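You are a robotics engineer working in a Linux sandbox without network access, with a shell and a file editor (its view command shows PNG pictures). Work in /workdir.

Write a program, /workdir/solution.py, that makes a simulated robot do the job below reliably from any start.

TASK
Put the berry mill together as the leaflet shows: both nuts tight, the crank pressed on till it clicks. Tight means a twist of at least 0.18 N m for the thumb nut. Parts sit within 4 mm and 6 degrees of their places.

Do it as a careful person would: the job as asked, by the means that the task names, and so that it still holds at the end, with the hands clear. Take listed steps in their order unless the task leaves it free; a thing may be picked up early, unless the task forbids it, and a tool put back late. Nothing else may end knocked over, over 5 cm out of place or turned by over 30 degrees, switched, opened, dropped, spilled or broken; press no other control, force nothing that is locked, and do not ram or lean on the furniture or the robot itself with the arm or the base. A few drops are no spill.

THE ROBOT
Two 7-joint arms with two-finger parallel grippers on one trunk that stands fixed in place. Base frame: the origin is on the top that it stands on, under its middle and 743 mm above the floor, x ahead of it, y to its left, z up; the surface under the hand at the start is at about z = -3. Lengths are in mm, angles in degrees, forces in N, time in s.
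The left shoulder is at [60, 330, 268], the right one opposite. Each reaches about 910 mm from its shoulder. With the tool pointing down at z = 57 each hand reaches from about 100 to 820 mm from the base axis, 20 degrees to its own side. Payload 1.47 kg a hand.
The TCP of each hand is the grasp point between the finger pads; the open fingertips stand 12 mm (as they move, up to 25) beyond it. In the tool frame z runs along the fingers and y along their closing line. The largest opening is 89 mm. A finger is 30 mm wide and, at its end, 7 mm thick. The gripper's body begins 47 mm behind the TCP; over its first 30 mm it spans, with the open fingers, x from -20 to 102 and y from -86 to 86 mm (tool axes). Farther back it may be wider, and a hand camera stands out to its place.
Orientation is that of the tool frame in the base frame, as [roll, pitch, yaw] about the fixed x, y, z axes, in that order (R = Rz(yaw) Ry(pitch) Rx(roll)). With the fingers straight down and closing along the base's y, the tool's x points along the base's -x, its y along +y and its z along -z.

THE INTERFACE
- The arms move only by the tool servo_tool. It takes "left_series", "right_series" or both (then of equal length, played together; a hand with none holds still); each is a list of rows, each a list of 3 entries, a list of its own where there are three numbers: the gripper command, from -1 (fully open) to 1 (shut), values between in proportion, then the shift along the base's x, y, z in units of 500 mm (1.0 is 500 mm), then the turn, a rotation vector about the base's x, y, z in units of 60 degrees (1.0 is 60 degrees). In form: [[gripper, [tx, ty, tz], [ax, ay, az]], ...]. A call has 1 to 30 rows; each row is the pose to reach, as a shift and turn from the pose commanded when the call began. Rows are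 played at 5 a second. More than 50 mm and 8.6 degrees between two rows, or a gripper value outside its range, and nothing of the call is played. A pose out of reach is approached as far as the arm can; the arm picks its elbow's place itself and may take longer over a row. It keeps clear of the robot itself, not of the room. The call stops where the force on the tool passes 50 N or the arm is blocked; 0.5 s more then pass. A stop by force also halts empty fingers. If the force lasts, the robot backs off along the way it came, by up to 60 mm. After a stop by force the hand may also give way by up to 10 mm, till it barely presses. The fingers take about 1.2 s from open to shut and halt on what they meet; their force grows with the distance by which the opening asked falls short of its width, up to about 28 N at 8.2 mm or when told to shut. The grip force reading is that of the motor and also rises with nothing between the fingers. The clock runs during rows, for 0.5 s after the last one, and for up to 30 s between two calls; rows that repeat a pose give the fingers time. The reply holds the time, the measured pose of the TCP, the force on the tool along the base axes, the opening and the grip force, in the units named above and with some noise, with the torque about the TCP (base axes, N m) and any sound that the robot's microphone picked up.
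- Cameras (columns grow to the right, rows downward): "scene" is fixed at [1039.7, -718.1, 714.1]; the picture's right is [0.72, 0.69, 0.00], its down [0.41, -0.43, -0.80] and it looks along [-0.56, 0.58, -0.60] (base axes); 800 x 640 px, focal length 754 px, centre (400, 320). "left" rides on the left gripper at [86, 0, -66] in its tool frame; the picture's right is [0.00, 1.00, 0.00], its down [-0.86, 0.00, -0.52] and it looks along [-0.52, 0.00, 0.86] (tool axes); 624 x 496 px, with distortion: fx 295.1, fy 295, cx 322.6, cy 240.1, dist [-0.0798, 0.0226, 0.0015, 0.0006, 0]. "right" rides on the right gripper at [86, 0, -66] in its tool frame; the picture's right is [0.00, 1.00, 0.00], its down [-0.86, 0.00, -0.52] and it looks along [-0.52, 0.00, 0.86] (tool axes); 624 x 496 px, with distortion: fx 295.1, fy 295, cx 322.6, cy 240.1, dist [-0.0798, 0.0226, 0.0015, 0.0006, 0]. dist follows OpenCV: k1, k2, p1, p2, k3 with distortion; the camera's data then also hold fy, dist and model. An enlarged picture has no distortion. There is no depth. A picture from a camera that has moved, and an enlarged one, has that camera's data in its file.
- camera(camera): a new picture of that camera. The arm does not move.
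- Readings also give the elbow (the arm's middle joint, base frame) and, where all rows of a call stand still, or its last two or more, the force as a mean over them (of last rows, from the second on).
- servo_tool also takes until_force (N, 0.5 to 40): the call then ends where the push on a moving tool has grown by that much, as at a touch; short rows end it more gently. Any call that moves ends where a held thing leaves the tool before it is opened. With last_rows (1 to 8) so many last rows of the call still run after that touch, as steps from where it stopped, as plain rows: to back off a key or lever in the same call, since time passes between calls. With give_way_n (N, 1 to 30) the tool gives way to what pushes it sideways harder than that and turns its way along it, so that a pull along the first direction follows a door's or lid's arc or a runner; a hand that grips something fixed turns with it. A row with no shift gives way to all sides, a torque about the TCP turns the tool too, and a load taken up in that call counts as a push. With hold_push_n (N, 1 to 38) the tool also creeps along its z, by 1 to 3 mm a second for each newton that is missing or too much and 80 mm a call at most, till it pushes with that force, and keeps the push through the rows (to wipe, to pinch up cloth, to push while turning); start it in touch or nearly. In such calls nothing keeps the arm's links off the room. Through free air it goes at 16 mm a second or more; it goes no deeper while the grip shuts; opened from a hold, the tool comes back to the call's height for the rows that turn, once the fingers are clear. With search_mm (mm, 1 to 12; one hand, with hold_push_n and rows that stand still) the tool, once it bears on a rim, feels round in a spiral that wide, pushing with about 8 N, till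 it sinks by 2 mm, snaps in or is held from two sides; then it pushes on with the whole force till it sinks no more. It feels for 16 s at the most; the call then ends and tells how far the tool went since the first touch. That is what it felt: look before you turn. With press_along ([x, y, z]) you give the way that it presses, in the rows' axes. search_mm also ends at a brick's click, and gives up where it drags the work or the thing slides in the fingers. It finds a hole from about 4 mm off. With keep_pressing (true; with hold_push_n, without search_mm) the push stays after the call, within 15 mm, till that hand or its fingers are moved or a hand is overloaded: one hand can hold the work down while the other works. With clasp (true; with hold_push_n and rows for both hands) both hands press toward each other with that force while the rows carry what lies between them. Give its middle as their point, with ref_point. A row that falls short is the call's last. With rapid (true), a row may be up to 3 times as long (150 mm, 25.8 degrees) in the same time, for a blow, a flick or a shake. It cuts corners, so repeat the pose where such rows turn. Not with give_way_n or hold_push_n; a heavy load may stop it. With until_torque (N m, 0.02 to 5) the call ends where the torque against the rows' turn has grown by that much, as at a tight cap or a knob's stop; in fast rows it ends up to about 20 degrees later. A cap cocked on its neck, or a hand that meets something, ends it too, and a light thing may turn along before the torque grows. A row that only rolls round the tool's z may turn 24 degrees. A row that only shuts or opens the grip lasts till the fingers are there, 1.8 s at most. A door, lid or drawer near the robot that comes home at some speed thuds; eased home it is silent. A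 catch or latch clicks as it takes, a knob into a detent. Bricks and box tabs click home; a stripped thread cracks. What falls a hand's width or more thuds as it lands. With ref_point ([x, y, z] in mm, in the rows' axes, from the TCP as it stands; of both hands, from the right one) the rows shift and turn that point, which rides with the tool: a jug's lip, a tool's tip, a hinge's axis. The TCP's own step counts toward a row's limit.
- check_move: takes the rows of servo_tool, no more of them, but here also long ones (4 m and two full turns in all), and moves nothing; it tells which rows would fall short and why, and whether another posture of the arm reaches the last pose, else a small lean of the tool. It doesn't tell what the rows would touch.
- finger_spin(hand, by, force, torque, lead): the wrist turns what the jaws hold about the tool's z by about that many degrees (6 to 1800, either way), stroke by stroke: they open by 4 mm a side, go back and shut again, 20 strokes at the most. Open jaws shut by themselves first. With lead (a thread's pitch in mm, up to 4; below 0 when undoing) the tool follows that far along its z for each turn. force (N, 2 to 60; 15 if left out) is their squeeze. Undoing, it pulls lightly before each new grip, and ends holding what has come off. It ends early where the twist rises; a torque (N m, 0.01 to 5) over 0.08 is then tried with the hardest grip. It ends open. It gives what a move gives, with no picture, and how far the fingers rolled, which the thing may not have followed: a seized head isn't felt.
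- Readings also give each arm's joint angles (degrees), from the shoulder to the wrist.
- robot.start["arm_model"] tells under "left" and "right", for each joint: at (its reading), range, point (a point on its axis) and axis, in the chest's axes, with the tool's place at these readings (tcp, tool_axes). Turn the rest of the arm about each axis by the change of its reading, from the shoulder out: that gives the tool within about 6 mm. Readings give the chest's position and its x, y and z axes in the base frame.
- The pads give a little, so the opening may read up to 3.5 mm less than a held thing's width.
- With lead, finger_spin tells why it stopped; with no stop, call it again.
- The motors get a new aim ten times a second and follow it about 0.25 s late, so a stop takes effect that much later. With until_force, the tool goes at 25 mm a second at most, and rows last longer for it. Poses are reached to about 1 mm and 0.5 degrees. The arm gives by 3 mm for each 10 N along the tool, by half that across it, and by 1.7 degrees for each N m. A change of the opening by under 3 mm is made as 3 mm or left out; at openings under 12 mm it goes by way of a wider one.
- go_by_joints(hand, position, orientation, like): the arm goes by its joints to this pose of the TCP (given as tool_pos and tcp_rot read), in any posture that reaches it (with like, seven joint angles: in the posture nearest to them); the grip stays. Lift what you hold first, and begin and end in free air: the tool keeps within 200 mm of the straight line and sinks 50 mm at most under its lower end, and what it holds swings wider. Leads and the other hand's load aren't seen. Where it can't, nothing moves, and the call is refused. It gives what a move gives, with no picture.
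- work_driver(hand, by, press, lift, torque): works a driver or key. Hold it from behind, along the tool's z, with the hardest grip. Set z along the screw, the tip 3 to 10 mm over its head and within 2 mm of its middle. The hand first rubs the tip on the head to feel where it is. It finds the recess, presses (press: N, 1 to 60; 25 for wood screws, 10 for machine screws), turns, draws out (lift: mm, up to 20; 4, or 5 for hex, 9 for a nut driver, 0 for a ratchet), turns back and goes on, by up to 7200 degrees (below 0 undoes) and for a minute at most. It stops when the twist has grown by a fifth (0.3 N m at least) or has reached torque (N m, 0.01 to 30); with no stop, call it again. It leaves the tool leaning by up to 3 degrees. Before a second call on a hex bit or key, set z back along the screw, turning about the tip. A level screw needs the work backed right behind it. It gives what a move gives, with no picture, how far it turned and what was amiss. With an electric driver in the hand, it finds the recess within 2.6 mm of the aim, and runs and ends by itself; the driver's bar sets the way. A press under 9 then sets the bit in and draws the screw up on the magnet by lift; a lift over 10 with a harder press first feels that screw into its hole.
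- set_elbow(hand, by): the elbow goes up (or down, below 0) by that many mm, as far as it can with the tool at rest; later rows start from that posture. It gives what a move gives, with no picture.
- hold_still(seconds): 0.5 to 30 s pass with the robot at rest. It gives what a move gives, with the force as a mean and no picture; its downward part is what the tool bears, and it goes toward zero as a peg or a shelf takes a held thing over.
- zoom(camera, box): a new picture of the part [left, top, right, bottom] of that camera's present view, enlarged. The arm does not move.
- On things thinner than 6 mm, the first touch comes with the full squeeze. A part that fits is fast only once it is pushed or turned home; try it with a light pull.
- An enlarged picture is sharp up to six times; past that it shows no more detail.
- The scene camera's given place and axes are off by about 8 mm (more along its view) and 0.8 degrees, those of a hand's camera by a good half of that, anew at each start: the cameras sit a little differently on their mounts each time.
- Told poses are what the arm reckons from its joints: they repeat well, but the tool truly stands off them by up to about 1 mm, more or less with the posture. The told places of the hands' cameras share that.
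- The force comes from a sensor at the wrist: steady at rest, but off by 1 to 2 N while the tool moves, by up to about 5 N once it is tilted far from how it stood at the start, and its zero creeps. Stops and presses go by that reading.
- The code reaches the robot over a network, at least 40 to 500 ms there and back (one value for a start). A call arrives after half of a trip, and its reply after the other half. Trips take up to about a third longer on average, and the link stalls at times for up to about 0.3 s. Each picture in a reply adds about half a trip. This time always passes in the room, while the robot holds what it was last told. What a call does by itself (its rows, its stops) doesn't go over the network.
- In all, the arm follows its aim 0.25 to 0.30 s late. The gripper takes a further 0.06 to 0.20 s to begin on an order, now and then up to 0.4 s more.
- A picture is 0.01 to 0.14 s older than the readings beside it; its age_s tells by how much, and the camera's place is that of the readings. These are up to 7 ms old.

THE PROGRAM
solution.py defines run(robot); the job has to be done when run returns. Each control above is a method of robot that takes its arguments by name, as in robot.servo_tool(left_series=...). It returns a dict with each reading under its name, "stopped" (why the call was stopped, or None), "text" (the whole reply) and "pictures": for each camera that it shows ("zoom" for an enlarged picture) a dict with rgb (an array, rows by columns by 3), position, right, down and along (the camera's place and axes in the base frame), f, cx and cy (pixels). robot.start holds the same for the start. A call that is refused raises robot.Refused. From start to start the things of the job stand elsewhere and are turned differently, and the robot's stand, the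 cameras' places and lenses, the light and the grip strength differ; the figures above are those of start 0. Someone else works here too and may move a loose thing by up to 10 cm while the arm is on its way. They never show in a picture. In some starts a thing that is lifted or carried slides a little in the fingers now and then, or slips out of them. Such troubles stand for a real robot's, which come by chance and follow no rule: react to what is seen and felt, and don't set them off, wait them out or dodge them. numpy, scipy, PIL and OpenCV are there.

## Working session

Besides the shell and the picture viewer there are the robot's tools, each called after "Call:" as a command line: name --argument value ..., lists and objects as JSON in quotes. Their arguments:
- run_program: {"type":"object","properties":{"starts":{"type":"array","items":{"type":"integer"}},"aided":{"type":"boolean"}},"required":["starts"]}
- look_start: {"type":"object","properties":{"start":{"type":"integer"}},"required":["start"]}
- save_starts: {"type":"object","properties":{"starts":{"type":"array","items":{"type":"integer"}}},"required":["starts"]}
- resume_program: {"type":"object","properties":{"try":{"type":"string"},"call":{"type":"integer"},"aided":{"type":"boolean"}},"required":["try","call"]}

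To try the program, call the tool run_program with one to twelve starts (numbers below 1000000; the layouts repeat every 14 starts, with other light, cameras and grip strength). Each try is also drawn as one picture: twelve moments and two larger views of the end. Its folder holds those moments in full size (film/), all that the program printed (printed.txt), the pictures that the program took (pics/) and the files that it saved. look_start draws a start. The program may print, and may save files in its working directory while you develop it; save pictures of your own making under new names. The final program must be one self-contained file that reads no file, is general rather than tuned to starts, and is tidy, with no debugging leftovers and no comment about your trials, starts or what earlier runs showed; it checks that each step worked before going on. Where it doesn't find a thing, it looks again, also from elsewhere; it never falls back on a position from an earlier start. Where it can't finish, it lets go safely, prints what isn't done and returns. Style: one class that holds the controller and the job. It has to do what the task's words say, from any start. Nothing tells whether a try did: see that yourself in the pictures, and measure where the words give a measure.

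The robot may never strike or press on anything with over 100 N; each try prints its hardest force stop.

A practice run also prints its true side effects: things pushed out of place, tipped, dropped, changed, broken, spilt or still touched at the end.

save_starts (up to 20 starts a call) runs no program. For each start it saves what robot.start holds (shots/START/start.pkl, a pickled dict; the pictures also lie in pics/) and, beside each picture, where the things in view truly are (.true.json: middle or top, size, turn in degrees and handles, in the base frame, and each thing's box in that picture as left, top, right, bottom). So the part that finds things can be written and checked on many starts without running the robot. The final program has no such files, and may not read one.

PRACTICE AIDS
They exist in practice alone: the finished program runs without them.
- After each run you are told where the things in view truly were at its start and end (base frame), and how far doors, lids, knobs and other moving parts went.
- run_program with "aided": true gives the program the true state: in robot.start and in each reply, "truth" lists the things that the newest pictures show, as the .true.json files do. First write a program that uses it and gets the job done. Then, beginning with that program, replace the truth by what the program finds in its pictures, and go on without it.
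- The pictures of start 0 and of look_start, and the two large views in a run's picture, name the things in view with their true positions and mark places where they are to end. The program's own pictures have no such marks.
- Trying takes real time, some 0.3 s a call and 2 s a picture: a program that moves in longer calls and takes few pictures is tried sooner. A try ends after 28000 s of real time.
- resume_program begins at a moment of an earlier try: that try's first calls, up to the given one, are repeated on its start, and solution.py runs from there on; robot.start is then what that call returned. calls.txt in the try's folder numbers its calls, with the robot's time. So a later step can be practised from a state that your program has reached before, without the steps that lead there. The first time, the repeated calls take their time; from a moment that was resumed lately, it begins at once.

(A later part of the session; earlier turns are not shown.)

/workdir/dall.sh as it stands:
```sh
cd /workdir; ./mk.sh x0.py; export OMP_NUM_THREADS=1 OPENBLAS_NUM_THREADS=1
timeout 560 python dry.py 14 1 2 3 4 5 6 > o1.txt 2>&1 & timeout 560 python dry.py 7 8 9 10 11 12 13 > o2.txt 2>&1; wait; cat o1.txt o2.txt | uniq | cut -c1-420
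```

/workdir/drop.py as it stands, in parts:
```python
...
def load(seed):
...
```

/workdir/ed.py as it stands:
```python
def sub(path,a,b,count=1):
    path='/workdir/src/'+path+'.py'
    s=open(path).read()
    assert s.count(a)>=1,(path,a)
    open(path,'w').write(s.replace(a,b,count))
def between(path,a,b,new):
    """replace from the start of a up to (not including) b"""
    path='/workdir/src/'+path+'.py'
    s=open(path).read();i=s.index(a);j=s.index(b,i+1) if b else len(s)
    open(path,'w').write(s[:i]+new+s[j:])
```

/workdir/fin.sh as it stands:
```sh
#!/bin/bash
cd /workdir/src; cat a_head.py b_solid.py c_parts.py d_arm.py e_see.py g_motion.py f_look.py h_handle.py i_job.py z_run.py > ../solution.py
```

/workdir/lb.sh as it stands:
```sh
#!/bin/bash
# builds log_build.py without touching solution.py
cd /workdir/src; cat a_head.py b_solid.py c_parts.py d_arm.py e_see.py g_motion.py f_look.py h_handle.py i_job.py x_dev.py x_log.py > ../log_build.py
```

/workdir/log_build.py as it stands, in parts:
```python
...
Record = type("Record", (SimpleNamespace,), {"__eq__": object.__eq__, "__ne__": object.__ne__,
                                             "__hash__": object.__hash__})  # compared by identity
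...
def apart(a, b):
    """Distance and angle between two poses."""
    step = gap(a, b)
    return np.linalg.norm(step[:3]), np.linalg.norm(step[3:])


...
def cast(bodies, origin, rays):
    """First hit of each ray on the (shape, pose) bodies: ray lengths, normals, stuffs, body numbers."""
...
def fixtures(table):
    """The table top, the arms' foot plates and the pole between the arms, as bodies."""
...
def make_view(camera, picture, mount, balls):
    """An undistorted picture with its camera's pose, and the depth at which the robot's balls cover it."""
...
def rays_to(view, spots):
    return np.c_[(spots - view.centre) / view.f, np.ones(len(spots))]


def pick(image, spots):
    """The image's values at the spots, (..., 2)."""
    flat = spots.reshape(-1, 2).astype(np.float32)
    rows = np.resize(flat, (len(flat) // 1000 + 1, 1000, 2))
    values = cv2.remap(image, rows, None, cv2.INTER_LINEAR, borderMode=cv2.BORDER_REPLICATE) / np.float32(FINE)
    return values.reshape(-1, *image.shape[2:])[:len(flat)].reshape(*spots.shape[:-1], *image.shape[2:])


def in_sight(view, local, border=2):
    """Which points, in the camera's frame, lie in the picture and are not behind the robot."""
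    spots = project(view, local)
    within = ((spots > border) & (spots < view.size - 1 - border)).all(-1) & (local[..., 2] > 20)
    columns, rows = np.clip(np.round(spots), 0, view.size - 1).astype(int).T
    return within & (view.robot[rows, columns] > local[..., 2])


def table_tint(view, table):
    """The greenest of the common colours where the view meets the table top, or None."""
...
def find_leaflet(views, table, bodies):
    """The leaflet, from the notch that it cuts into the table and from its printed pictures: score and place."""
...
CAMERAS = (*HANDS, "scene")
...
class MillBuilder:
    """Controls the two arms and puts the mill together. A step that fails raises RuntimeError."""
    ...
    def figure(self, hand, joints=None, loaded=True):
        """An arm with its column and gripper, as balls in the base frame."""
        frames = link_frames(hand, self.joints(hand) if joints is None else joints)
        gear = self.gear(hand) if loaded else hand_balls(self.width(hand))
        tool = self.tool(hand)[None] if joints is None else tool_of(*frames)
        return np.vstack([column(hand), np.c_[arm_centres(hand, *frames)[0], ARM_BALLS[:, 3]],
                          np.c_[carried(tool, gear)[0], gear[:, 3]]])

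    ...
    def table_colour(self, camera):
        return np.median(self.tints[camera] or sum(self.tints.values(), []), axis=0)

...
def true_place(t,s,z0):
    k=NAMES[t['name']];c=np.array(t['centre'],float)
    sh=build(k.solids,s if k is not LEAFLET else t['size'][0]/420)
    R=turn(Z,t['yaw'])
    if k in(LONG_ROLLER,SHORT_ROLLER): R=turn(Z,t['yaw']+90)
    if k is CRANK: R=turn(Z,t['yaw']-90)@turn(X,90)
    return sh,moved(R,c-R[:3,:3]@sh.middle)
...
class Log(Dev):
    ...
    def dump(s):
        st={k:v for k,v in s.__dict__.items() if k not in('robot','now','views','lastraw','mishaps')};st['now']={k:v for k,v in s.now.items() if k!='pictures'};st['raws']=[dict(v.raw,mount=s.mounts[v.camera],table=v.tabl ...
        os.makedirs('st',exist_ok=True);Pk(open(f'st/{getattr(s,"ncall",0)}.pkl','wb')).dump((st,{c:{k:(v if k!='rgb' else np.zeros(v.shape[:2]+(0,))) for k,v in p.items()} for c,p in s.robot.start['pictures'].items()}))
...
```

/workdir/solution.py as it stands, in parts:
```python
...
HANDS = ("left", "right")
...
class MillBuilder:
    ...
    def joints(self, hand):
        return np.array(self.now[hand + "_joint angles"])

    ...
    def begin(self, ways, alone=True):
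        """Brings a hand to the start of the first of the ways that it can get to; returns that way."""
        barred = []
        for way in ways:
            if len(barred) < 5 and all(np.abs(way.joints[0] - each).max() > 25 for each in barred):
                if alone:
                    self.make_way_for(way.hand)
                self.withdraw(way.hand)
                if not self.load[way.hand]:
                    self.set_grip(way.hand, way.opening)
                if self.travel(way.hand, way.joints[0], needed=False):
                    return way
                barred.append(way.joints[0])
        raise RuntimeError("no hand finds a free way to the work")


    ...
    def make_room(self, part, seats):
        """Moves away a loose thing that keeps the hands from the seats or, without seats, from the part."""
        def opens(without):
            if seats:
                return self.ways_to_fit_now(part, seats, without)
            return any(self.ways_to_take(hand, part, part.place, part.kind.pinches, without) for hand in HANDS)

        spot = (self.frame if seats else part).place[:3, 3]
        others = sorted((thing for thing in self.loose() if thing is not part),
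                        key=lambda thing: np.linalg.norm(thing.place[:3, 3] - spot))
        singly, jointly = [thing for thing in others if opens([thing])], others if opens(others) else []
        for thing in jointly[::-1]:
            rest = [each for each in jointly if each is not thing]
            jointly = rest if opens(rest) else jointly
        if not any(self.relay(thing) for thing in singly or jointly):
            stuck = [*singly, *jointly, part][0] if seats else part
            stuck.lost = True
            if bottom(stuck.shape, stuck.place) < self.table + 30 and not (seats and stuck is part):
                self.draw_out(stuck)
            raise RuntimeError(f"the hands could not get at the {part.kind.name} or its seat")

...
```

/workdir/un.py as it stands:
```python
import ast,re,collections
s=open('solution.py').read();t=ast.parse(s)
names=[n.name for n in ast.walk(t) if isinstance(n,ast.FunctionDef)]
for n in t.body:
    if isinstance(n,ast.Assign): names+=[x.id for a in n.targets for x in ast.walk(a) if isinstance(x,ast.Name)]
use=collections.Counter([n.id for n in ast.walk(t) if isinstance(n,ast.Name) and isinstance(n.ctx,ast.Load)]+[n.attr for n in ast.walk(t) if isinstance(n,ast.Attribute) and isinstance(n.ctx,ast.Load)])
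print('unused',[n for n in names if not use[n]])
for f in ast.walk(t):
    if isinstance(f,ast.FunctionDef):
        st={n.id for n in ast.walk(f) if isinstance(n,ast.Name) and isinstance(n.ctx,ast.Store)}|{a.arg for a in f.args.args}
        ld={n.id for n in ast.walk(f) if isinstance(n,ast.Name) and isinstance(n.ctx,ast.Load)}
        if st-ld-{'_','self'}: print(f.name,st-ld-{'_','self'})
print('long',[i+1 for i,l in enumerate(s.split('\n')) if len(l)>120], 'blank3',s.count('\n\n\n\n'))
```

```bash
cd /workdir && python - <<'E'
from ed import *
sub('g_motion','''                barred.append(way.joints[0])
''','''                barred.append(way.joints[0])
                self.out_of_reach[way.hand].append(way.chain[0])
''')
sub('i_job','''            stuck.lost = True
''','''            stuck.lost, self.out_of_reach = True, {hand: [] for hand in HANDS}
''')
E
grep -n "out_of_reach" src/[a-i]_*.py | cut -c1-140; bash dall.sh > /dev/null; cat o1.txt o2.txt | grep -c "put together"; cat o1.txt o2.txt | grep -c "Trouble\|Not done"; ./fin.sh && python un.py; awk 'length>120' solution.py | wc -l; cp solution.py final_v7.py; rm -rf src_ctx15; cp -r src src_ctx15
```

```text
src/g_motion.py:43:        self.out_of_reach = {hand: [] for hand in HANDS}
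src/g_motion.py:183:                self.out_of_reach[hand].append(steps[-1])
src/g_motion.py:302:                self.out_of_reach[way.hand].append(way.chain[0])
src/h_handle.py:31:                   for barred in self.out_of_reach[hand])
src/h_handle.py:199:            self.out_of_reach[hand].append(way.chain[3])
src/i_job.py:133:            stuck.lost, self.out_of_reach = True, {hand: [] for hand in HANDS}
14
0
unused ['run', '__init__']
long [] blank3 0
0
```

Call:
run_program --starts '[3157,3158,3159,3160,3161,3162,3163]'

```text
start 3157: the program ran to its end; ended at 1355 s after 527 calls; force stops 0; side effects: none; picture: runs/068_start3157/film.png
truly, at the start (base frame, mm): mill frame middle [404.0, 14.0, 68.0], turned 46.0 degrees; juice pan middle [272.0, 144.0, 15.0], turned 46.0 degrees; long-shafted roller middle [507.0, 390.0, 25.0], turned 130.0 degrees; short-shafted roller middle [564.0, 345.0, 25.0], turned 130.0 degrees; bearing cap middle [347.0, 199.0, 12.0], turned 49.0 degrees; bearing cap middle [292.0, 367.0, 12.0], turned 59.0 degrees; wooden hopper middle [139.0, -83.0, 42.0], turned -51.0 degrees; thumb nut middle [519.0, 106.0, 6.0], turned -15.0 degrees; thumb nut middle [682.0, 446.0, 6.0], turned 26.0 degrees; crank middle [274.0, -128.0, 9.0], turned -141.0 degrees; leaflet middle [593.0, -99.0, 135.0], turned -137.0 degrees; roller cradle middle [540.0, 374.0, 8.0], turned -140.0 degrees
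truly, at the end (base frame, mm): mill frame middle [355.0, 109.0, 68.0], turned 43.0 degrees; juice pan middle [367.0, 96.0, 30.0], turned 44.0 degrees; long-shafted roller middle [378.0, 103.0, 96.0], turned -47.0 degrees; short-shafted roller middle [341.0, 123.0, 96.0], turned 133.0 degrees; bearing cap middle [310.0, 67.0, 116.0], turned 44.0 degrees; bearing cap middle [399.0, 151.0, 116.0], turned 43.0 degrees; wooden hopper middle [356.0, 109.0, 140.0], turned -137.0 degrees; thumb nut middle [311.0, 68.0, 137.0], turned -61.0 degrees; thumb nut middle [399.0, 151.0, 137.0], turned -33.0 degrees; crank middle [458.0, 178.0, 65.0], turned -51.0 degrees
Trouble: the cap is not where it was.
The mill is put together.

start 3158: the program ran to its end; ended at 65 s after 30 calls; force stops 0; side effects: none; picture: runs/068_start3158/film.png
truly, at the start (base frame, mm): mill frame middle [491.0, -247.0, 66.0], turned 8.0 degrees; juice pan middle [603.0, -43.0, 15.0], turned 129.0 degrees; long-shafted roller middle [277.0, -122.0, 24.0], turned -84.0 degrees; short-shafted roller middle [255.0, -56.0, 24.0], turned -84.0 degrees; bearing cap middle [412.0, -42.0, 12.0], turned -56.0 degrees; bearing cap middle [189.0, 75.0, 12.0], turned 18.0 degrees; wooden hopper middle [912.0, -210.0, 41.0], turned -112.0 degrees; thumb nut middle [329.0, -276.0, 6.0], turned -137.0 degrees; thumb nut middle [540.0, 95.0, 6.0], turned 21.0 degrees; crank middle [851.0, -69.0, 9.0], turned -6.0 degrees; leaflet middle [613.0, 232.0, 127.0], turned -7.0 degrees; roller cradle middle [259.0, -91.0, 8.0], turned 6.0 degrees
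truly, at the end (base frame, mm): mill frame middle [491.0, -247.0, 66.0], turned 8.0 degrees; juice pan middle [603.0, -43.0, 15.0], turned 129.0 degrees; long-shafted roller middle [277.0, -122.0, 24.0], turned -84.0 degrees; short-shafted roller middle [255.0, -56.0, 24.0], turned -84.0 degrees; bearing cap middle [412.0, -42.0, 12.0], turned -56.0 degrees; bearing cap middle [189.0, 75.0, 12.0], turned 18.0 degrees; wooden hopper middle [912.0, -210.0, 41.0], turned -112.0 degrees; thumb nut middle [329.0, -276.0, 6.0], turned -137.0 degrees; thumb nut middle [540.0, 95.0, 6.0], turned 21.0 degrees; crank middle [851.0, -69.0, 9.0], turned -6.0 degrees; leaflet middle [613.0, 232.0, 127.0], turned -7.0 degrees; roller cradle middle [259.0, -91.0, 8.0], turned 6.0 degrees
Trouble: the leaflet is not to be seen.
Trouble: the leaflet is not to be seen.
Giving up: a step keeps failing.
Not done: fitting the pan, fitting the short roller, fitting the long roller, fitting the cap, fitting the cap, fitting the nut, fitting the nut, fitting the hopper, fitting the crank.

start 3159: the program ran to its end; ended at 1250 s after 507 calls; force stops 0; side effects: none; picture: runs/068_start3159/film.png
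truly, at the start (base frame, mm): mill frame middle [157.0, -66.0, 65.0], turned -108.0 degrees; juice pan middle [372.0, -201.0, 15.0], turned 122.0 degrees; long-shafted roller middle [189.0, 137.0, 24.0], turned -164.0 degrees; short-shafted roller middle [251.0, 169.0, 24.0], turned -164.0 degrees; bearing cap middle [337.0, 155.0, 11.0], turned -19.0 degrees; bearing cap middle [429.0, 63.0, 11.0], turned -158.0 degrees; wooden hopper middle [189.0, -540.0, 41.0], turned 178.0 degrees; thumb nut middle [489.0, -35.0, 6.0], turned 18.0 degrees; thumb nut middle [270.0, -113.0, 6.0], turned 98.0 degrees; crank middle [256.0, -379.0, 9.0], turned -74.0 degrees; leaflet middle [620.0, -234.0, 131.0], turned -107.0 degrees; roller cradle middle [216.0, 159.0, 8.0], turned -74.0 degrees
truly, at the end (base frame, mm): mill frame middle [288.0, -95.0, 65.0], turned -132.0 degrees; juice pan middle [273.0, -84.0, 29.0], turned -132.0 degrees; long-shafted roller middle [265.0, -92.0, 93.0], turned 138.0 degrees; short-shafted roller middle [302.0, -109.0, 93.0], turned 138.0 degrees; bearing cap middle [249.0, -140.0, 112.0], turned 48.0 degrees; bearing cap middle [327.0, -52.0, 112.0], turned -131.0 degrees; wooden hopper middle [287.0, -96.0, 136.0], turned -132.0 degrees; thumb nut middle [327.0, -52.0, 133.0], turned -141.0 degrees; thumb nut middle [248.0, -139.0, 133.0], turned 28.0 degrees; crank middle [194.0, -171.0, 62.0], turned -34.0 degrees
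The mill is put together.

start 3160: the program ran to its end; ended at 1249 s after 547 calls; force stops 0; side effects: none; picture: runs/068_start3160/film.png
truly, at the start (base frame, mm): mill frame middle [149.0, 70.0, 62.0], turned 106.0 degrees; juice pan middle [369.0, -387.0, 13.0], turned -92.0 degrees; long-shafted roller middle [198.0, 307.0, 21.0], turned -163.0 degrees; short-shafted roller middle [258.0, 341.0, 21.0], turned -163.0 degrees; bearing cap middle [379.0, 247.0, 9.0], turned -2.0 degrees; bearing cap middle [448.0, 198.0, 9.0], turned -134.0 degrees; wooden hopper middle [474.0, 23.0, 38.0], turned -51.0 degrees; thumb nut middle [524.0, 258.0, 4.0], turned -58.0 degrees; thumb nut middle [379.0, 579.0, 4.0], turned 138.0 degrees; crank middle [402.0, -217.0, 7.0], turned -107.0 degrees; leaflet middle [682.0, 114.0, 124.0], turned -83.0 degrees
truly, at the end (base frame, mm): mill frame middle [281.0, 21.0, 62.0], turned 88.0 degrees; juice pan middle [298.0, 21.0, 27.0], turned 88.0 degrees; long-shafted roller middle [301.0, 32.0, 89.0], turned -1.0 degrees; short-shafted roller middle [262.0, 20.0, 89.0], turned -1.0 degrees; bearing cap middle [283.0, 77.0, 108.0], turned 88.0 degrees; bearing cap middle [280.0, -37.0, 108.0], turned -92.0 degrees; wooden hopper middle [281.0, 21.0, 131.0], turned -91.0 degrees; thumb nut middle [280.0, -37.0, 128.0], turned -101.0 degrees; thumb nut middle [283.0, 78.0, 128.0], turned 106.0 degrees; crank middle [303.0, 136.0, 59.0], turned 180.0 degrees; roller cradle middle [224.0, 330.0, 6.0], turned -73.0 degrees
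Trouble: the nut has slipped out of the fingers.
Trouble: the nut has slipped out of the fingers.
The mill is put together.

start 3161: the program ran to its end; ended at 1101 s after 429 calls; force stops 0; side effects: none; picture: runs/068_start3161/film.png
truly, at the start (base frame, mm): mill frame middle [522.0, -68.0, 65.0], turned 170.0 degrees; juice pan middle [556.0, -292.0, 16.0], turned 22.0 degrees; long-shafted roller middle [220.0, -71.0, 25.0], turned -101.0 degrees; short-shafted roller middle [219.0, -3.0, 25.0], turned -101.0 degrees; bearing cap middle [129.0, 129.0, 12.0], turned 151.0 degrees; bearing cap middle [260.0, 133.0, 12.0], turned 110.0 degrees; wooden hopper middle [845.0, -254.0, 41.0], turned 143.0 degrees; thumb nut middle [506.0, 92.0, 7.0], turned -141.0 degrees; thumb nut middle [309.0, -235.0, 7.0], turned -121.0 degrees; crank middle [730.0, -113.0, 10.0], turned 17.0 degrees; leaflet middle [536.0, 246.0, 130.0], turned -21.0 degrees
truly, at the end (base frame, mm): mill frame middle [523.0, -68.0, 65.0], turned 170.0 degrees; juice pan middle [525.0, -52.0, 30.0], turned 170.0 degrees; long-shafted roller middle [514.0, -47.0, 92.0], turned 80.0 degrees; short-shafted roller middle [518.0, -87.0, 92.0], turned -100.0 degrees; bearing cap middle [466.0, -58.0, 111.0], turned 170.0 degrees; bearing cap middle [579.0, -78.0, 111.0], turned 170.0 degrees; wooden hopper middle [523.0, -68.0, 134.0], turned 170.0 degrees; thumb nut middle [579.0, -78.0, 131.0], turned 20.0 degrees; thumb nut middle [466.0, -58.0, 131.0], turned -73.0 degrees; crank middle [412.0, -28.0, 63.0], turned 76.0 degrees
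The mill is put together.

start 3162: the program ran to its end; ended at 1173 s after 489 calls; force stops 0; side effects: none; picture: runs/068_start3162/film.png
truly, at the start (base frame, mm): mill frame middle [355.0, -199.0, 62.0], turned -85.0 degrees; juice pan middle [469.0, -398.0, 12.0], turned -15.0 degrees; long-shafted roller middle [122.0, -81.0, 21.0], turned -158.0 degrees; short-shafted roller middle [180.0, -41.0, 21.0], turned -158.0 degrees; bearing cap middle [23.0, 148.0, 8.0], turned -62.0 degrees; bearing cap middle [320.0, 16.0, 8.0], turned -128.0 degrees; wooden hopper middle [604.0, -566.0, 38.0], turned -135.0 degrees; thumb nut middle [276.0, 97.0, 3.0], turned -115.0 degrees; thumb nut middle [363.0, 49.0, 3.0], turned 78.0 degrees; crank middle [693.0, -88.0, 5.0], turned -60.0 degrees; leaflet middle [505.0, 165.0, 128.0], turned -39.0 degrees
truly, at the end (base frame, mm): mill frame middle [444.0, -199.0, 62.0], turned -83.0 degrees; juice pan middle [427.0, -201.0, 26.0], turned -83.0 degrees; long-shafted roller middle [426.0, -213.0, 90.0], turned -173.0 degrees; bearing cap middle [451.0, -256.0, 109.0], turned 96.0 degrees; bearing cap middle [437.0, -141.0, 109.0], turned -83.0 degrees; wooden hopper middle [445.0, -199.0, 133.0], turned -83.0 degrees; thumb nut middle [452.0, -257.0, 130.0], turned -128.0 degrees; thumb nut middle [437.0, -140.0, 130.0], turned 35.0 degrees; crank middle [439.0, -319.0, 59.0], turned -173.0 degrees
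The mill is put together.

start 3163: the program ran to its end; ended at 1015 s after 432 calls; force stops 0; side effects: none; picture: runs/068_start3163/film.png
truly, at the start (base frame, mm): mill frame middle [502.0, -193.0, 62.0], turned 142.0 degrees; juice pan middle [733.0, -145.0, 9.0], turned -28.0 degrees; long-shafted roller middle [174.0, -41.0, 18.0], turned -134.0 degrees; short-shafted roller middle [213.0, 22.0, 18.0], turned -134.0 degrees; bearing cap middle [444.0, 21.0, 5.0], turned -66.0 degrees; bearing cap middle [132.0, 190.0, 5.0], turned 105.0 degrees; wooden hopper middle [913.0, -158.0, 36.0], turned -163.0 degrees; thumb nut middle [592.0, 73.0, -1.0], turned -53.0 degrees; thumb nut middle [366.0, 7.0, -1.0], turned 44.0 degrees; crank middle [722.0, 21.0, 2.0], turned 1.0 degrees; leaflet middle [559.0, 248.0, 120.0], turned -18.0 degrees; roller cradle middle [187.0, -6.0, 1.0], turned -44.0 degrees
truly, at the end (base frame, mm): mill frame middle [502.0, -193.0, 62.0], turned 142.0 degrees; juice pan middle [513.0, -180.0, 24.0], turned 142.0 degrees; long-shafted roller middle [505.0, -169.0, 91.0], turned 52.0 degrees; short-shafted roller middle [490.0, -210.0, 91.0], turned 52.0 degrees; bearing cap middle [552.0, -231.0, 111.0], turned -38.0 degrees; bearing cap middle [453.0, -155.0, 111.0], turned 142.0 degrees; wooden hopper middle [502.0, -194.0, 136.0], turned 142.0 degrees; thumb nut middle [453.0, -156.0, 133.0], turned -50.0 degrees; thumb nut middle [551.0, -231.0, 133.0], turned 17.0 degrees; crank middle [416.0, -101.0, 59.0], turned -125.0 degrees
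Trouble: the crank is not where it was.
The mill is put together.
```

```bash
cd /workdir && ls runs/068_start3158/pics | grep png | tr '\n' ' '; python - <<'E'
import json,glob,numpy as np,cv2
fs=sorted(glob.glob('runs/068_start3158/pics/*zoom.png'))
ims=[cv2.resize(cv2.imread(f),(320,256)) for f in fs[:12]]
cv2.imwrite('v/a.png',np.vstack([np.hstack(ims[i:i+4]) for i in (0,4,8)]))
E
sed -n 1,215p src/e_see.py
```

```text
000_left.png 000_right.png 000_scene.png 001_zoom.png 002_zoom.png 003_zoom.png 006_zoom.png 007_zoom.png 010_zoom.png 011_zoom.png 014_zoom.png 015_zoom.png 018_zoom.png 019_zoom.png 020_zoom.png 021_zoom.png 022_zoom.png 025_zoom.png 027_zoom.png 030_zoom.png 031_zoom.png 034_zoom.png 035_zoom.png 038_zoom.png 039_zoom.png # ------------------------------------------------------------------ seeing

# The stuffs' colours against the table's, as log(R/G), log(B/G), log(brightness): middles, then spreads.
COLOURS = np.array([
    (0.00, 0.00, -0.05, 0.03, 0.035, 0.45), (0.82, -0.03, -0.80, 0.19, 0.25, 0.55),
    (0.35, -0.22, -0.02, 0.07, 0.13, 0.42), (0.32, -0.60, -0.15, 0.09, 0.26, 0.50),
    (0.09, 0.18, -0.82, 0.05, 0.08, 0.40), (0.125, 0.10, 0.35, 0.04, 0.08, 0.35),
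    (-0.07, 0.49, -0.25, 0.09, 0.12, 0.45), (0.10, 0.13, 0.20, 0.05, 0.07, 0.60),
    (0.29, -0.04, -0.36, 0.055, 0.09, 0.30), (0.09, 0.18, -0.85, 0.05, 0.08, 0.45)], np.float32)
SHADE, BOUNCE = (0, 0, -0.8), (0, -0.25, -1.2)  # what shade does to a colour, and light that comes off the table
WIDE_REACHES = (16, 12, 8, 6, 4, 3, 2)
GRIPPER_EDGE = 0.75  # the slope below a hand camera's axis from which on it sees only the gripper's body
FINE = 2000  # pictures are kept as whole numbers, in so many steps to the unit


def make_view(camera, picture, mount, balls):
    """An undistorted picture with its camera's pose, and the depth at which the robot's balls cover it."""
    told = pose(picture["position"], np.array([picture["right"], picture["down"], picture["along"]]).T)
    rgb = picture["rgb"].astype(np.float32)
    level = np.log(cv2.GaussianBlur(rgb, (0, 0), 1.0) + 6)
    tint = np.dstack([level[..., 0] - level[..., 1], level[..., 2] - level[..., 1], level.mean(2)])
    view = Record(camera=camera, told=told, place=told @ mount, f=picture["f"], table=None,
                  centre=np.array([picture["cx"], picture["cy"]]) - 0.5, size=np.array(rgb.shape[1::-1]),
                  tint=np.int16(FINE * tint), smooth=np.int16(FINE * cv2.GaussianBlur(np.sqrt(rgb), (0, 0), 0.8)),
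                  robot=np.full(rgb.shape[:2], 30000, np.int16))
    centres = apply(inverse(view.place), balls[:, :3])
    for i in np.argsort(-centres[:, 2]):
        radius = balls[i, 3] + 0.015 * np.linalg.norm(centres[i])
        rim = centres[i] + circle(radius, sides=10) @ across(centres[i])[:2]
        if rim[:, 2].min() > 3:
            outline = np.clip(project(view, rim), -2e4, 2e4).astype(np.int32)
            cv2.fillConvexPoly(view.robot, outline, float(centres[i, 2] - balls[i, 3] / 2))
    if camera in HANDS:
        view.robot[max(int(view.centre[1] + GRIPPER_EDGE * view.f), 0):] = 0
    return view


def across(direction):
    """Three unit rows: two across the direction and one along it."""
    along = unit(np.asarray(direction, float))
    first = unit(np.cross(along, X if abs(along[0]) < 0.8 else Y))
    return np.array([first, np.cross(along, first), along])


def project(view, local):
    return local[..., :2] / np.maximum(local[..., 2:], 1e-3) * view.f + view.centre


def rays_to(view, spots):
    return np.c_[(spots - view.centre) / view.f, np.ones(len(spots))]


def pick(image, spots):
    """The image's values at the spots, (..., 2)."""
    flat = spots.reshape(-1, 2).astype(np.float32)
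    rows = np.resize(flat, (len(flat) // 1000 + 1, 1000, 2))
    values = cv2.remap(image, rows, None, cv2.INTER_LINEAR, borderMode=cv2.BORDER_REPLICATE) / np.float32(FINE)
    return values.reshape(-1, *image.shape[2:])[:len(flat)].reshape(*spots.shape[:-1], *image.shape[2:])


def in_sight(view, local, border=2):
    """Which points, in the camera's frame, lie in the picture and are not behind the robot."""
    spots = project(view, local)
    within = ((spots > border) & (spots < view.size - 1 - border)).all(-1) & (local[..., 2] > 20)
    columns, rows = np.clip(np.round(spots), 0, view.size - 1).astype(int).T
    return within & (view.robot[rows, columns] > local[..., 2])


def table_tint(view, table):
    """The greenest of the common colours where the view meets the table top, or None."""
    local = apply(inverse(view.place), plan_grid((400, 0, table), 75, 8.0))
    tint = pick(view.tint, project(view, local))[in_sight(view, local)]
    if len(tint) < 300:
        return None
    counts, reds, blues = np.histogram2d(tint[:, 0], tint[:, 1], 80, ((-0.5, 0.3), (-0.7, 0.1)))
    counts = ndimage.gaussian_filter(counts, 1.5)
    peaks = np.argwhere((counts == ndimage.maximum_filter(counts, 7)) & (counts > 0.2 * counts.max()))
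    red, blue = min(peaks, key=lambda peak: 2 * peak[0] + peak[1])
    return np.median(tint[np.hypot(tint[:, 0] - reds[red], tint[:, 1] - blues[blue]) < 0.05], axis=0)


def likeness(view, spots, light=0.0):
    """For each spot and stuff, how well the colour suits it: 1 for the stuff that it suits best.
    Wood may be as yellow as brass, and brass may glint white."""
    tint = pick(view.tint, spots) - (view.table + light).astype(np.float32)
    misfit = (((tint[..., None, :] - COLOURS[:, :3]) / COLOURS[:, 3:]) ** 2).sum(-1)
    suits = np.exp((misfit.min(-1, keepdims=True) - misfit) / 5).astype(np.float32)
    suits[..., WOOD] = np.maximum(suits[..., WOOD], 0.85 * suits[..., BRASS] * (tint[..., 0] > 0.2))
    suits[..., BRASS] = np.maximum(suits[..., BRASS], 0.75 * suits[..., WHITE] * (tint[..., 2] > 0.35))
    return suits


def plan_grid(middle, half, step):
    """A level square of (2 half + 1)^2 points, x in the outer order."""
    line = np.arange(-half, half + 1) * step
    return np.stack(np.meshgrid(line, line, [0.0], indexing="ij"), -1).reshape(-1, 3) + middle


def plan_view(view, grid, bodies):
    """The picture laid onto a grid: likenesses (n, n, stuffs) and where neither robot nor bodies show."""
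    side, local = int(np.sqrt(len(grid))), apply(inverse(view.place), grid)
    seen, origin = in_sight(view, local), view.place[:3, 3]
    colours = np.zeros((len(grid), len(COLOURS)), np.float32)
    colours[seen] = likeness(view, project(view, local[seen]))
    covered = np.zeros(len(grid), bool)
    covered[seen] = cast(bodies, origin, grid[seen] - origin)[3] >= 0
    seen = seen.reshape(side, side) & ~ndimage.binary_dilation(covered.reshape(side, side))
    return colours.reshape(side, side, -1) * seen[..., None], seen.astype(np.float32)


def table_outline(views, table):
    """The convex outline of the table top, as far as the views show it."""
    grid = plan_grid((350, 0, table), 110, 10.0)
    green = np.max([ndimage.binary_opening(plan_view(view, grid, ())[0][..., TABLE] > 0.9) for view in views], 0)
    patches = ndimage.label(ndimage.binary_opening(green, iterations=2))[0].ravel()
    sizes = np.bincount(patches, patches > 0)
    return cv2.convexHull(grid[sizes[patches] > 0.2 * sizes.max(), :2].astype(np.float32))


def inside(outline, spot):
    """How far the spot lies inside the outline; below 0 outside."""
    return cv2.pointPolygonTest(outline, (float(spot[0]), float(spot[1])), True)


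def likely_spots(views, shape, bodies, middle, reach, grounds=(TABLE,)):
    """Places where the views show a patch of the shape's main stuff amid the grounds, the best first."""
    step = max(shape.radius / 8, reach / 150)
    grid = plan_grid(middle, int(reach / step), step)
    total, weight, size = 0.0, 0.5, shape.radius / step
    for view in views:
        colours, seen = plan_view(view, grid, bodies)
        near, wide = (ndimage.gaussian_filter(seen, share * size) for share in (0.35, 1.1))
        patch = ndimage.gaussian_filter(colours[..., shape.stuff[0]], 0.35 * size)
        ground = ndimage.gaussian_filter(colours[..., grounds].max(-1), 1.1 * size) / np.maximum(wide, 0.1)
        total, weight = total + patch * np.minimum(ground * 2, 1), weight + near
    score = total / weight
    peaks = np.flatnonzero((score == ndimage.maximum_filter(score, int(size) + 2)) & (score > 0.06))
    return grid[peaks[np.argsort(-score.ravel()[peaks])]]


def lookalikes(shape, bodies):
    """Those of the bodies that could be taken for the shape by their colour."""
    return [body for body in bodies if body[0].stuff[0] in (shape.stuff[0], ROBOT)]


def match(views, shape, places, slack, bodies):
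    """Slides the shape, in each of the places, up to `slack` over the table; the best score and place."""
    step, half = shape.radius / 13, 22
    middle, spare = np.mean([apply(place, shape.middle) for place in places], axis=0), int(slack / step) + 1
    inner, side = plan_grid(middle, half, step), 2 * half + 1
    laid = [(view, *plan_view(view, plan_grid(middle, half + spare, step), bodies)) for view in views]
    worth = [seen[half:-half, half:-half].mean() * unit(view.place[:3, 3] - middle)[2] for view, _, seen in laid]
    laid = [laid[i] for i in np.argsort(worth)[::-1][:3]]
    main, best = shape.stuff[0], (0.0, places[0])
    for place in places:
        suits, asked = 0.0, 0.0
        for view, colours, seen in laid:
            origin = view.place[:3, 3]
            _, _, stuff, owner = (array.reshape(side, side, -1)[..., 0]
                                  for array in cast([(shape, place)], origin, inner - origin))
            body = owner >= 0
            ring = ndimage.binary_dilation(body, iterations=2) & ~body
            foreign = np.maximum(colours[..., main], 0.6 * (seen - colours[..., TABLE]))
            asked = asked + slide(foreign, ring) + 0.15 * body.sum() / len(laid)
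            for each in np.unique(stuff[body]):
                patch = (stuff == each) * (body.sum() / (stuff == each).sum()) ** 0.25
                suits, asked = suits + slide(colours[..., each], patch), asked + slide(seen, patch)
        score = suits / (asked + 1e-6) * 1.15
        if score.max() > best[0]:
            offset = (np.array(np.unravel_index(score.argmax(), score.shape)) - spare) * step
            best = float(score.max()), moved(place, (*offset, 0))
    return best


def slide(image, template):
    return cv2.matchTemplate(np.ascontiguousarray(image), template.astype(np.float32), cv2.TM_CCORR)


def resting(shape, down, yaw, spot, table):
    """The shape lying on the table with its side `down` below and its middle over the spot."""
    rotation = Rotation.align_vectors([-Z], [down])[0].as_matrix()
    place = turn(Z, yaw) @ pose(rotation=rotation)
    middle = apply(place, shape.middle)
    return moved(place, (spot[0] - middle[0], spot[1] - middle[1], table - bottom(shape, place)))


def search(views, kind, shape, down, level, spot, bodies):
    """The best score and place for such a thing near the spot, lying on its side `down` at the level."""
    period = 360 / len(kind.twins) if abs(down[2]) == 1 else 360
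    places = [resting(shape, down, yaw, spot, level) for yaw in np.arange(0, period, 20)]
    score, place = match(views, shape, places, shape.radius * 0.7, bodies)
    if score < 0.25:
        return score, place
    return match(views, shape, [spun(shape, place, yaw) for yaw in range(-12, 13, 4)], shape.radius * 0.2, bodies)


def spun(shape, place, yaw):
    """The place turned about the upright through the shape's middle."""
    pivot = pose(apply(place, shape.middle))
    return pivot @ turn(Z, yaw) @ inverse(pivot) @ place


def find_leaflet(views, table, bodies):
    """The leaflet, from the notch that it cuts into the table and from its printed pictures: score and place."""
    step, half, spare = 10.0, 115, 30
    low = [plan_view(view, plan_grid((350, 0, table), half, step), bodies) for view in views]
    green = np.max([colours[..., TABLE] for colours, _ in low], axis=0)
    ground = 2 * green - np.max([seen for _, seen in low], axis=0)
    prints = {}
    for height, view in itertools.product(PRINTED, views):
        local = apply(inverse(view.place), plan_grid((350, 0, table + height), half, step))
        red = pick(view.tint, project(view, local))[:, 0] - view.table[0]
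        red = (red * in_sight(view, local)).reshape(green.shape)
        ink, paper = ndimage.uniform_filter(1.0 * (red > 0.21), 3), 1.0 * (abs(red - 0.13) < 0.07)
        prints.setdefault(height, []).append((ink, ndimage.uniform_filter(paper, 2)))
```

View /workdir/v/a.png

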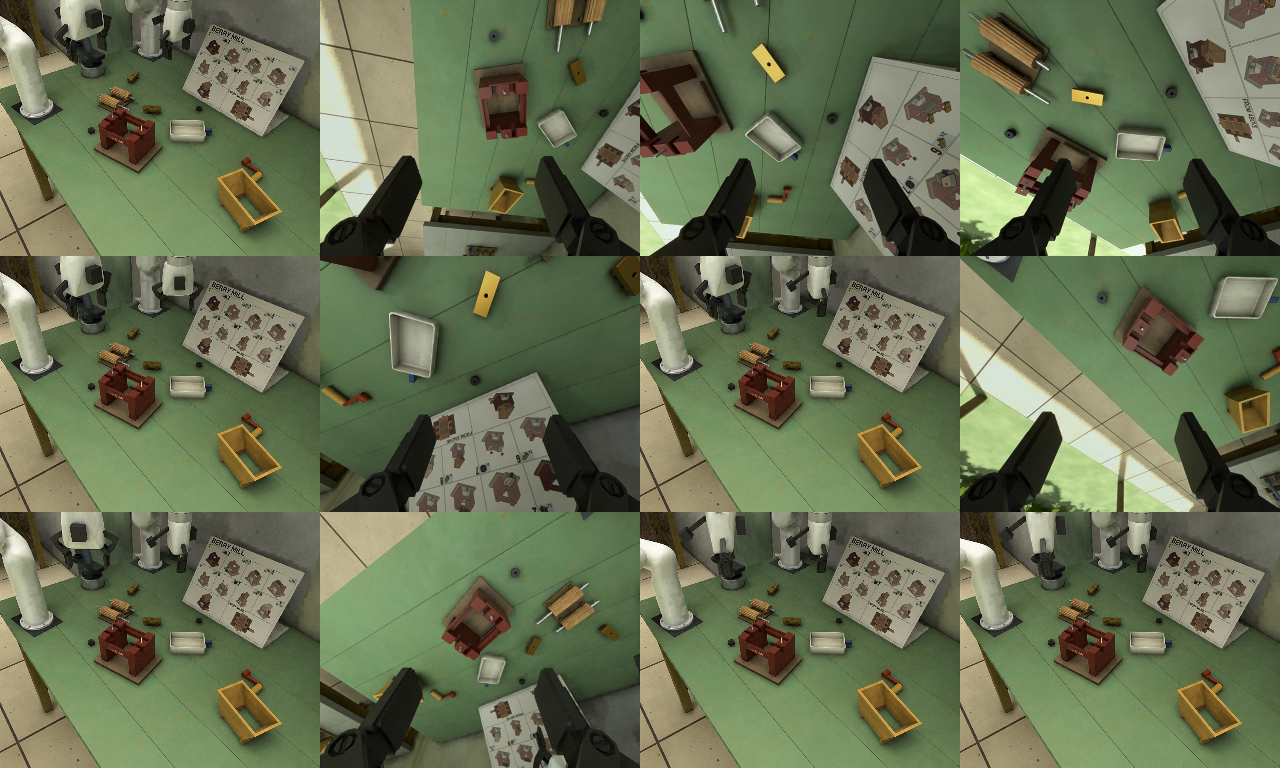

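```bash
cd /workdir; sed -n 215,262p src/e_see.py; grep -n "TABLE, " src/b_solid.py src/c_parts.py | head -3; grep -n "LEAFLET\|PRINTED" src/c_parts.py; ls shots | wc -l; ls shots | tr '\n' ' ' | cut -c1-600; echo; cat ck.py | head -30 | cut -c1-260; sed -n 1,14p src/x_dev.py | cut -c1-330; df -h /workdir | tail -1
```

```text
        prints.setdefault(height, []).append((ink, ndimage.uniform_filter(paper, 2)))
    cells, best = plan_grid((0, 0, 0), spare, step), (-np.inf, None)
    for yaw in range(0, 360, 3):
        x, y, _ = apply(turn(Z, -yaw), cells).T.reshape(3, 2 * spare + 1, -1)

        def mean(inner, outer, near, far):
            area = (abs(x) >= inner) & (abs(x) < outer) & (y > near) & (y < far)
            return slide(ground, area / area.sum())

        def at(image, *offset):
            return np.roll(image, -np.round(apply(turn(Z, yaw), (*offset, 0))[:2] / step).astype(int), (0, 1))

        score = mean(0, 220, -136, -100) - mean(0, 200, -92, 0) + mean(222, 270, -110, -50) / 2
        for height, columns in PRINTED.items():
            marks = np.max([ink * at(paper, 52, 0) * at(paper, -52, 0) for ink, paper in prints[height]], axis=0)
            marks, back = ndimage.maximum_filter(marks, 2), 141 * height / 265 - 96
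            score += 0.6 * sum(at(marks, along, back) for along in columns)[spare:-spare, spare:-spare]
        if score.max() > best[0]:
            offset = (np.array(np.unravel_index(score.argmax(), score.shape)) - (half - spare)) * step
            best = float(score.max()), shift(350 + offset[0], offset[1], table) @ turn(Z, yaw)
    return best


def find_table_end(views, leaflet, bodies):
    """The pose of the table's edge behind the leaflet: x runs along it and y away from the table."""
    grid = plan_grid((0, -150, 0), 170, 5.0)
    laid = [plan_view(view, apply(leaflet, grid), bodies) for view in views]
    green = ndimage.binary_opening(np.max([colours[..., TABLE] > 0.9 for colours, _ in laid], axis=0), iterations=2)
    beyond = np.max([seen for _, seen in laid], axis=0).astype(bool) & ~green
    border = grid[(green & ndimage.binary_dilation(ndimage.binary_opening(beyond, iterations=2))).ravel()]

    def sharpness(yaw):
        counts = [np.histogram(line, 400, (-1200, 1200))[0] * 1.0 for line in apply(turn(Z, -yaw), border).T[:2]]
        return (ndimage.gaussian_filter1d(counts, 1.0) ** 2).sum() * (1 - (yaw / 25) ** 2)

    square = turn(Z, max(np.arange(-12, 12.1, 0.5), key=sharpness))
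    depth = apply(inverse(square), grid)[:, 1].reshape(green.shape)
    end = max(range(90, 131, 5), key=lambda end: (green.astype(float) - beyond)[(depth > 60) & (depth < end)].sum())
    return leaflet @ square @ shift(y=end)


def edge_points(view, shape, local, others, spacing=6.0):
    """Points of the shape (at `local` in the camera's frame) on edges that should show, and their pixel normals."""
    front = (shape.normals @ inverse(local)[:3, 3] > shape.levels)[shape.faces]
    ends = shape.corners[shape.edges[(front[:, 0] != front[:, 1]) | (front[:, 0] & ~shape.smooth)]]
    spans = np.diff(project(view, apply(local, ends)), axis=1)[:, 0]
    counts = np.minimum(np.linalg.norm(spans, axis=1) / spacing + 0.7, 60).astype(int)
    share = np.concatenate([(np.arange(count) + 0.5) / max(count, 1) for count in counts])[:, None]
src/b_solid.py:3:TABLE, RED, WOOD, BRASS, BLACK, WHITE, BLUE, STEEL, BROWN, HOLE, ROBOT = range(11)
168:LEAFLET = kind("leaflet", leaflet_solids())
173:PRINTED = {44: (-107, 85), 120: (-154, -51, 51, 154), 196: (-154, -51, 51, 154)}  # its pictures, by height
95
0 1 10 1000 1001 1002 11 12 13 14 140 141 142 143 144 145 146 147 148 149 15 150 151 152 153 154 155 156 157 158 159 16 160 161 162 163 164 165 166 167 168 169 17 170 171 172 173 174 175 176 177 178 179 18 180 181 182 183 184 185 186 187 188 189 19 190 191 192 193 194 195 196 197 198 199 2 20 21 22 23 24 25 26 27 28 2822 3 4 42 5 56 6 7 8 9 

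exec(open('log_build.py').read())
import sys,glob
from mont import mont
def rec(run,n):
    D=pickle.load(open(glob.glob(f'runs/{run}/chk/{n:03}.pkl')[0],'rb'));r=D['raw'];p=dict(r['picture']);p['rgb']=cv2.imdecode(p['rgb'],1)
    v=make_view(r['camera'],p,r['mount'],r['balls']);v.table=r['table'];v.rgb=p['rgb']
    D=Record(**D);D.v=v;D.k=KINDS[D.kind];D.shape=build(D.k.solids,D.scale)
    D.oth=fixtures(D.table)[1:]+[(build(LEAFLET.solids,D.leaf[1]),D.leaf[0])]+[(build(KINDS[k].solids,D.scale),q) for k,q in D.others]
    D.T=[t for t in r['truth'] or [] if NAMES.get(t['name']) is D.k];D.n=n
    return D
def err(D,place):
    c=apply(place,D.shape.middle)
    return min((c-t['centre'] for t in D.T),key=np.linalg.norm).round(1) if D.T else None
def draw(v,bodies,others=()):
    im=np.sqrt(v.rgb[...,::-1]*255.).astype(np.uint8).copy()
    for sh,p in bodies:
        loc=inverse(v.place)@p;pts,n=edge_points(v,sh,loc,list(others),5.)
        for q in project(v,apply(loc,pts)): cv2.circle(im,(int(q[0]*8),int(q[1]*8)),7,(0,255,255),-1,shift=3)
    return im
if __name__=='__main__' and len(sys.argv)>2 and sys.argv[0]=='ck.py':
    ims=[]
    for n in sys.argv[2:]:
        D=rec(sys.argv[1],int(n.rstrip('br')));im=draw(D.v,[] if n[-1]=='r' else [(D.shape,D.before if n[-1]=='b' else D.after)],D.oth);cv2.putText(im,f'{n} {D.tag}',(4,20),0,.7,(255,255,0),2);ims.append(im)
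    mont(ims,'v/a.png',2 if len(ims)<5 else 3,624 if len(ims)<5 else 450)

import pickle,time,builtins,os
_f=open('dev.txt' if os.path.exists('printed.txt') or 'runs' in os.getcwd() else '/dev/stdout','a') if 'runs' in os.getcwd() or os.path.exists('printed.txt') else __import__('sys').stdout
def print(*a): builtins.print(*a,file=_f,flush=True)
NAMES={'mill frame':FRAME,'juice pan':PAN,'long-shafted roller':LONG_ROLLER,'short-shafted roller':SHORT_ROLLER,'bearing cap':CAP,'thumb nut':NUT,'wooden hopper':HOPPER,'crank':CRANK,'roller cradle':CRADLE,'leaflet':LEAFLET}
def true_place(t,s,z0):
    k=NAMES[t['name']];c=np.array(t['centre'],float)
    sh=build(k.solids,s if k is not LEAFLET else t['size'][0]/420)
    R=turn(Z,t['yaw'])
    if k in(LONG_ROLLER,SHORT_ROLLER): R=turn(Z,t['yaw']+90)
    if k is CRANK: R=turn(Z,t['yaw']-90)@turn(X,90)
    return sh,moved(R,c-R[:3,:3]@sh.middle)
class Dev(MillBuilder):
    quiet=False
/dev/vda        252G   25G   57G  31% /
```

Call:
save_starts --starts '[3158]'

```text
shots/3158: start.pkl, pics/000_scene.true.json, pics/000_right.true.json, pics/000_left.true.json
```

```bash
cd /workdir && export OMP_NUM_THREADS=1 OPENBLAS_NUM_THREADS=1; ./lb.sh; sed -n '/^def leaflet_solids/,/^$/p' src/c_parts.py; cat > t121.py <<'E'
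exec(open('log_build.py').read())
print=builtins.print
import glob,json,sys
np.set_printoptions(suppress=True,precision=2,linewidth=170)
def start(n):
    S=pickle.load(open(f'shots/{n}/start.pkl','rb'))
    m=MillBuilder(Record(start=S,Refused=KeyError));T={}
    for f in glob.glob(f'shots/{n}/pics/*.true.json'):
        J=json.load(open(f))
        for t in (J if isinstance(J,list) else J['things']): T[t['name'],tuple(t['centre'])]=t
    balls=np.vstack([m.figure(h,loaded=False) for h in HANDS])
    for c in CAMERAS[::-1]:
        p=dict(S['pictures'][c])
        if c!='scene':
            K=np.array([[p['f'],0,p['cx']],[0,p.get('fy',p['f']),p['cy']],[0,0,1.]]);p['rgb']=cv2.undistort(p['rgb'],K,np.array(p['dist']))
        v=make_view(c,p,np.eye(4),balls);v.rgb=p['rgb'];t=table_tint(v,0.);m.tints[c]+=[] if t is None else [t];v.table=m.table_colour(c);m.views.append(v)
    return m,list(T.values())
if sys.argv[0]=='t121.py':
  out=[]
  for n in sorted(int(d.split('/')[1]) for d in glob.glob('shots/*')):
    m,T=start(n);L=[t for t in T if t['name']=='leaflet'][0];sh,pl=true_place(L,1,0)
    d=[]
    for v in m.views:
        g=np.stack(np.meshgrid(np.arange(4,v.size[0]-4,4.),np.arange(4,v.size[1]-4,4.)),-1).reshape(-1,2);r=rays_to(v,g)
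        dep,nr,st,ow=cast([(sh,pl)],v.place[:3,3],r@v.place[:3,:3].T);ok=ow==0
        ok[ok]=in_sight(v,r[ok]*dep[ok,None]);d.append(np.median(pick(v.tint,g[ok]),0)-v.table if ok.sum()>200 else np.full(3,np.nan))
    sc,p=find_leaflet(m.views,0.,fixtures(0.)[1:]);out.append((n,sc,*apart(p,pl),*np.ravel(d),*np.ravel([v.table for v in m.views])))
  out=np.array(out);pickle.dump(out,open('t121.pkl','wb'))
  o=out[np.argsort(np.nanmean(out[:,[4,7,10]],1))]
  for r in [*o[:5],*o[45:48],*o[-10:]]: print(int(r[0]),r[1:4],r[4:7],r[7:10],r[10:13],r[13:15])
  print(np.nanpercentile(out[:,4:13],[5,50,95],axis=0));print(np.sort(out[:,1]))
E
python t121.py
```

```text
def leaflet_solids():
    return [prism([(-96, 0), (-92, 0), (49, 265), (45, 265)], 0, -210, 210, WHITE),
            box((-210, 210), (-92, 96), (0, 2), WHITE)]
Traceback (most recent call last):
  File "/workdir/t121.py", line 21, in <module>
    m,T=start(n);L=[t for t in T if t['name']=='leaflet'][0];sh,pl=true_place(L,1,0)
                   ~~~~~~~~~~~~~~~~~~~~~~~~~~~~~~~~~~~~~~^^^
IndexError: list index out of range
```

```bash
cd /workdir; cmp solution.py final_v7.py && echo v7; export OMP_NUM_THREADS=1 OPENBLAS_NUM_THREADS=1; python - <<'E'
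s=open('t121.py').read()
s=s.replace("L=[t for t in T if t['name']=='leaflet'][0];sh,pl=true_place(L,1,0)","L=[t for t in T if t['name']=='leaflet']\n    if not L: continue\n    sh,pl=true_place(L[0],1,0)")
open('t121.py','w').write(s)
E
timeout 550 python t121.py
```

```text
v7
28 [6.57 4.03 4.  ] [0.09 0.04 0.25] [0.1  0.06 0.2 ] [0.08 0.04 0.16] [-0.01 -0.25]
157 [ 6.85 14.09  2.  ] [0.1  0.09 0.4 ] [0.09 0.1  0.36] [0.09 0.08 0.32] [-0.08 -0.25]
151 [6.93 7.22 3.  ] [0.11 0.11 0.47] [0.09 0.11 0.48] [0.09 0.1  0.42] [-0.08 -0.31]
184 [ 7.23 23.71  2.  ] [0.11 0.13 0.67] [0.05 0.13 0.61] [0.12 0.14 0.53] [-0.09 -0.32]
0 [ 5.59 52.26  4.  ] [0.09 0.12 0.09] [nan nan nan] [0.1  0.12 0.14] [-0.14 -0.25]
23 [ 7.1 17.3  2. ] [0.12 0.07 0.38] [0.13 0.07 0.4 ] [0.13 0.08 0.36] [-0.07 -0.08]
5 [7.12 9.77 1.  ] [0.14 0.06 0.38] [0.12 0.07 0.3 ] [0.13 0.07 0.36] [-0.1  -0.15]
15 [ 5.83 19.11  1.  ] [0.13 0.16 0.36] [0.13 0.16 0.42] [0.13 0.14 0.45] [-0.1  -0.22]
191 [7.68 4.39 2.  ] [0.18 0.16 0.59] [0.16 0.17 0.55] [0.18 0.19 0.59] [-0.11 -0.4 ]
176 [8.22 8.66 5.  ] [0.18 0.17 0.55] [0.18 0.16 0.52] [0.16 0.15 0.52] [-0.1  -0.25]
17 [ 7.8  19.96  2.  ] [0.19 0.09 0.31] [0.17 0.11 0.36] [0.17 0.11 0.32] [-0.14 -0.25]
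7 [ 8.03 11.51  2.  ] [0.16 0.12 0.52] [0.19 0.15 0.47] [0.19 0.14 0.43] [-0.16 -0.29]
141 [ 6.67 13.61  2.  ] [0.19 0.19 0.59] [0.18 0.2  0.55] [0.18 0.17 0.59] [-0.23 -0.33]
1002 [ 8.28 18.3   2.  ] [0.18 0.13 0.53] [0.17 0.14 0.41] [0.19 0.13 0.44] [-0.09 -0.29]
156 [6.44 9.06 1.  ] [0.2  0.21 0.52] [0.16 0.18 0.48] [nan nan nan] [-0.1  -0.28]
154 [8.08 4.03 4.  ] [0.18 0.12 0.41] [0.19 0.16 0.26] [0.18 0.14 0.35] [-0.15 -0.18]
197 [7.77 8.08 1.  ] [0.17 0.12 0.59] [0.19 0.18 0.61] [0.19 0.15 0.62] [-0.05 -0.2 ]
3158 [ 4.21 18.84  1.  ] [0.22 0.24 0.4 ] [0.18 0.19 0.23] [0.18 0.21 0.41] [-0.2  -0.39]
[[0.1  0.06 0.13 0.09 0.06 0.18 0.09 0.06 0.14]
 [0.13 0.12 0.39 0.13 0.12 0.4  0.13 0.11 0.37]
 [0.19 0.2  0.6  0.18 0.19 0.6  0.18 0.19 0.6 ]]
[4.21 5.07 5.12 5.18 5.24 5.37 5.42 5.57 5.59 5.75 5.78 5.8  5.81 5.83 5.85 5.9  5.91 5.95 6.04 6.1  6.13 6.17 6.21 6.24 6.28 6.33 6.38 6.44 6.44 6.48 6.48 6.55 6.57
 6.63 6.67 6.68 6.69 6.71 6.72 6.75 6.82 6.85 6.85 6.86 6.93 6.94 6.96 6.98 6.98 7.02 7.09 7.09 7.1  7.12 7.17 7.17 7.18 7.19 7.22 7.23 7.24 7.26 7.27 7.27 7.31 7.33
 7.34 7.37 7.37 7.43 7.44 7.57 7.64 7.68 7.68 7.73 7.74 7.76 7.77 7.8  7.87 7.91 7.98 7.98 7.99 8.02 8.02 8.03 8.04 8.04 8.07 8.08 8.12 8.22 8.28]
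```

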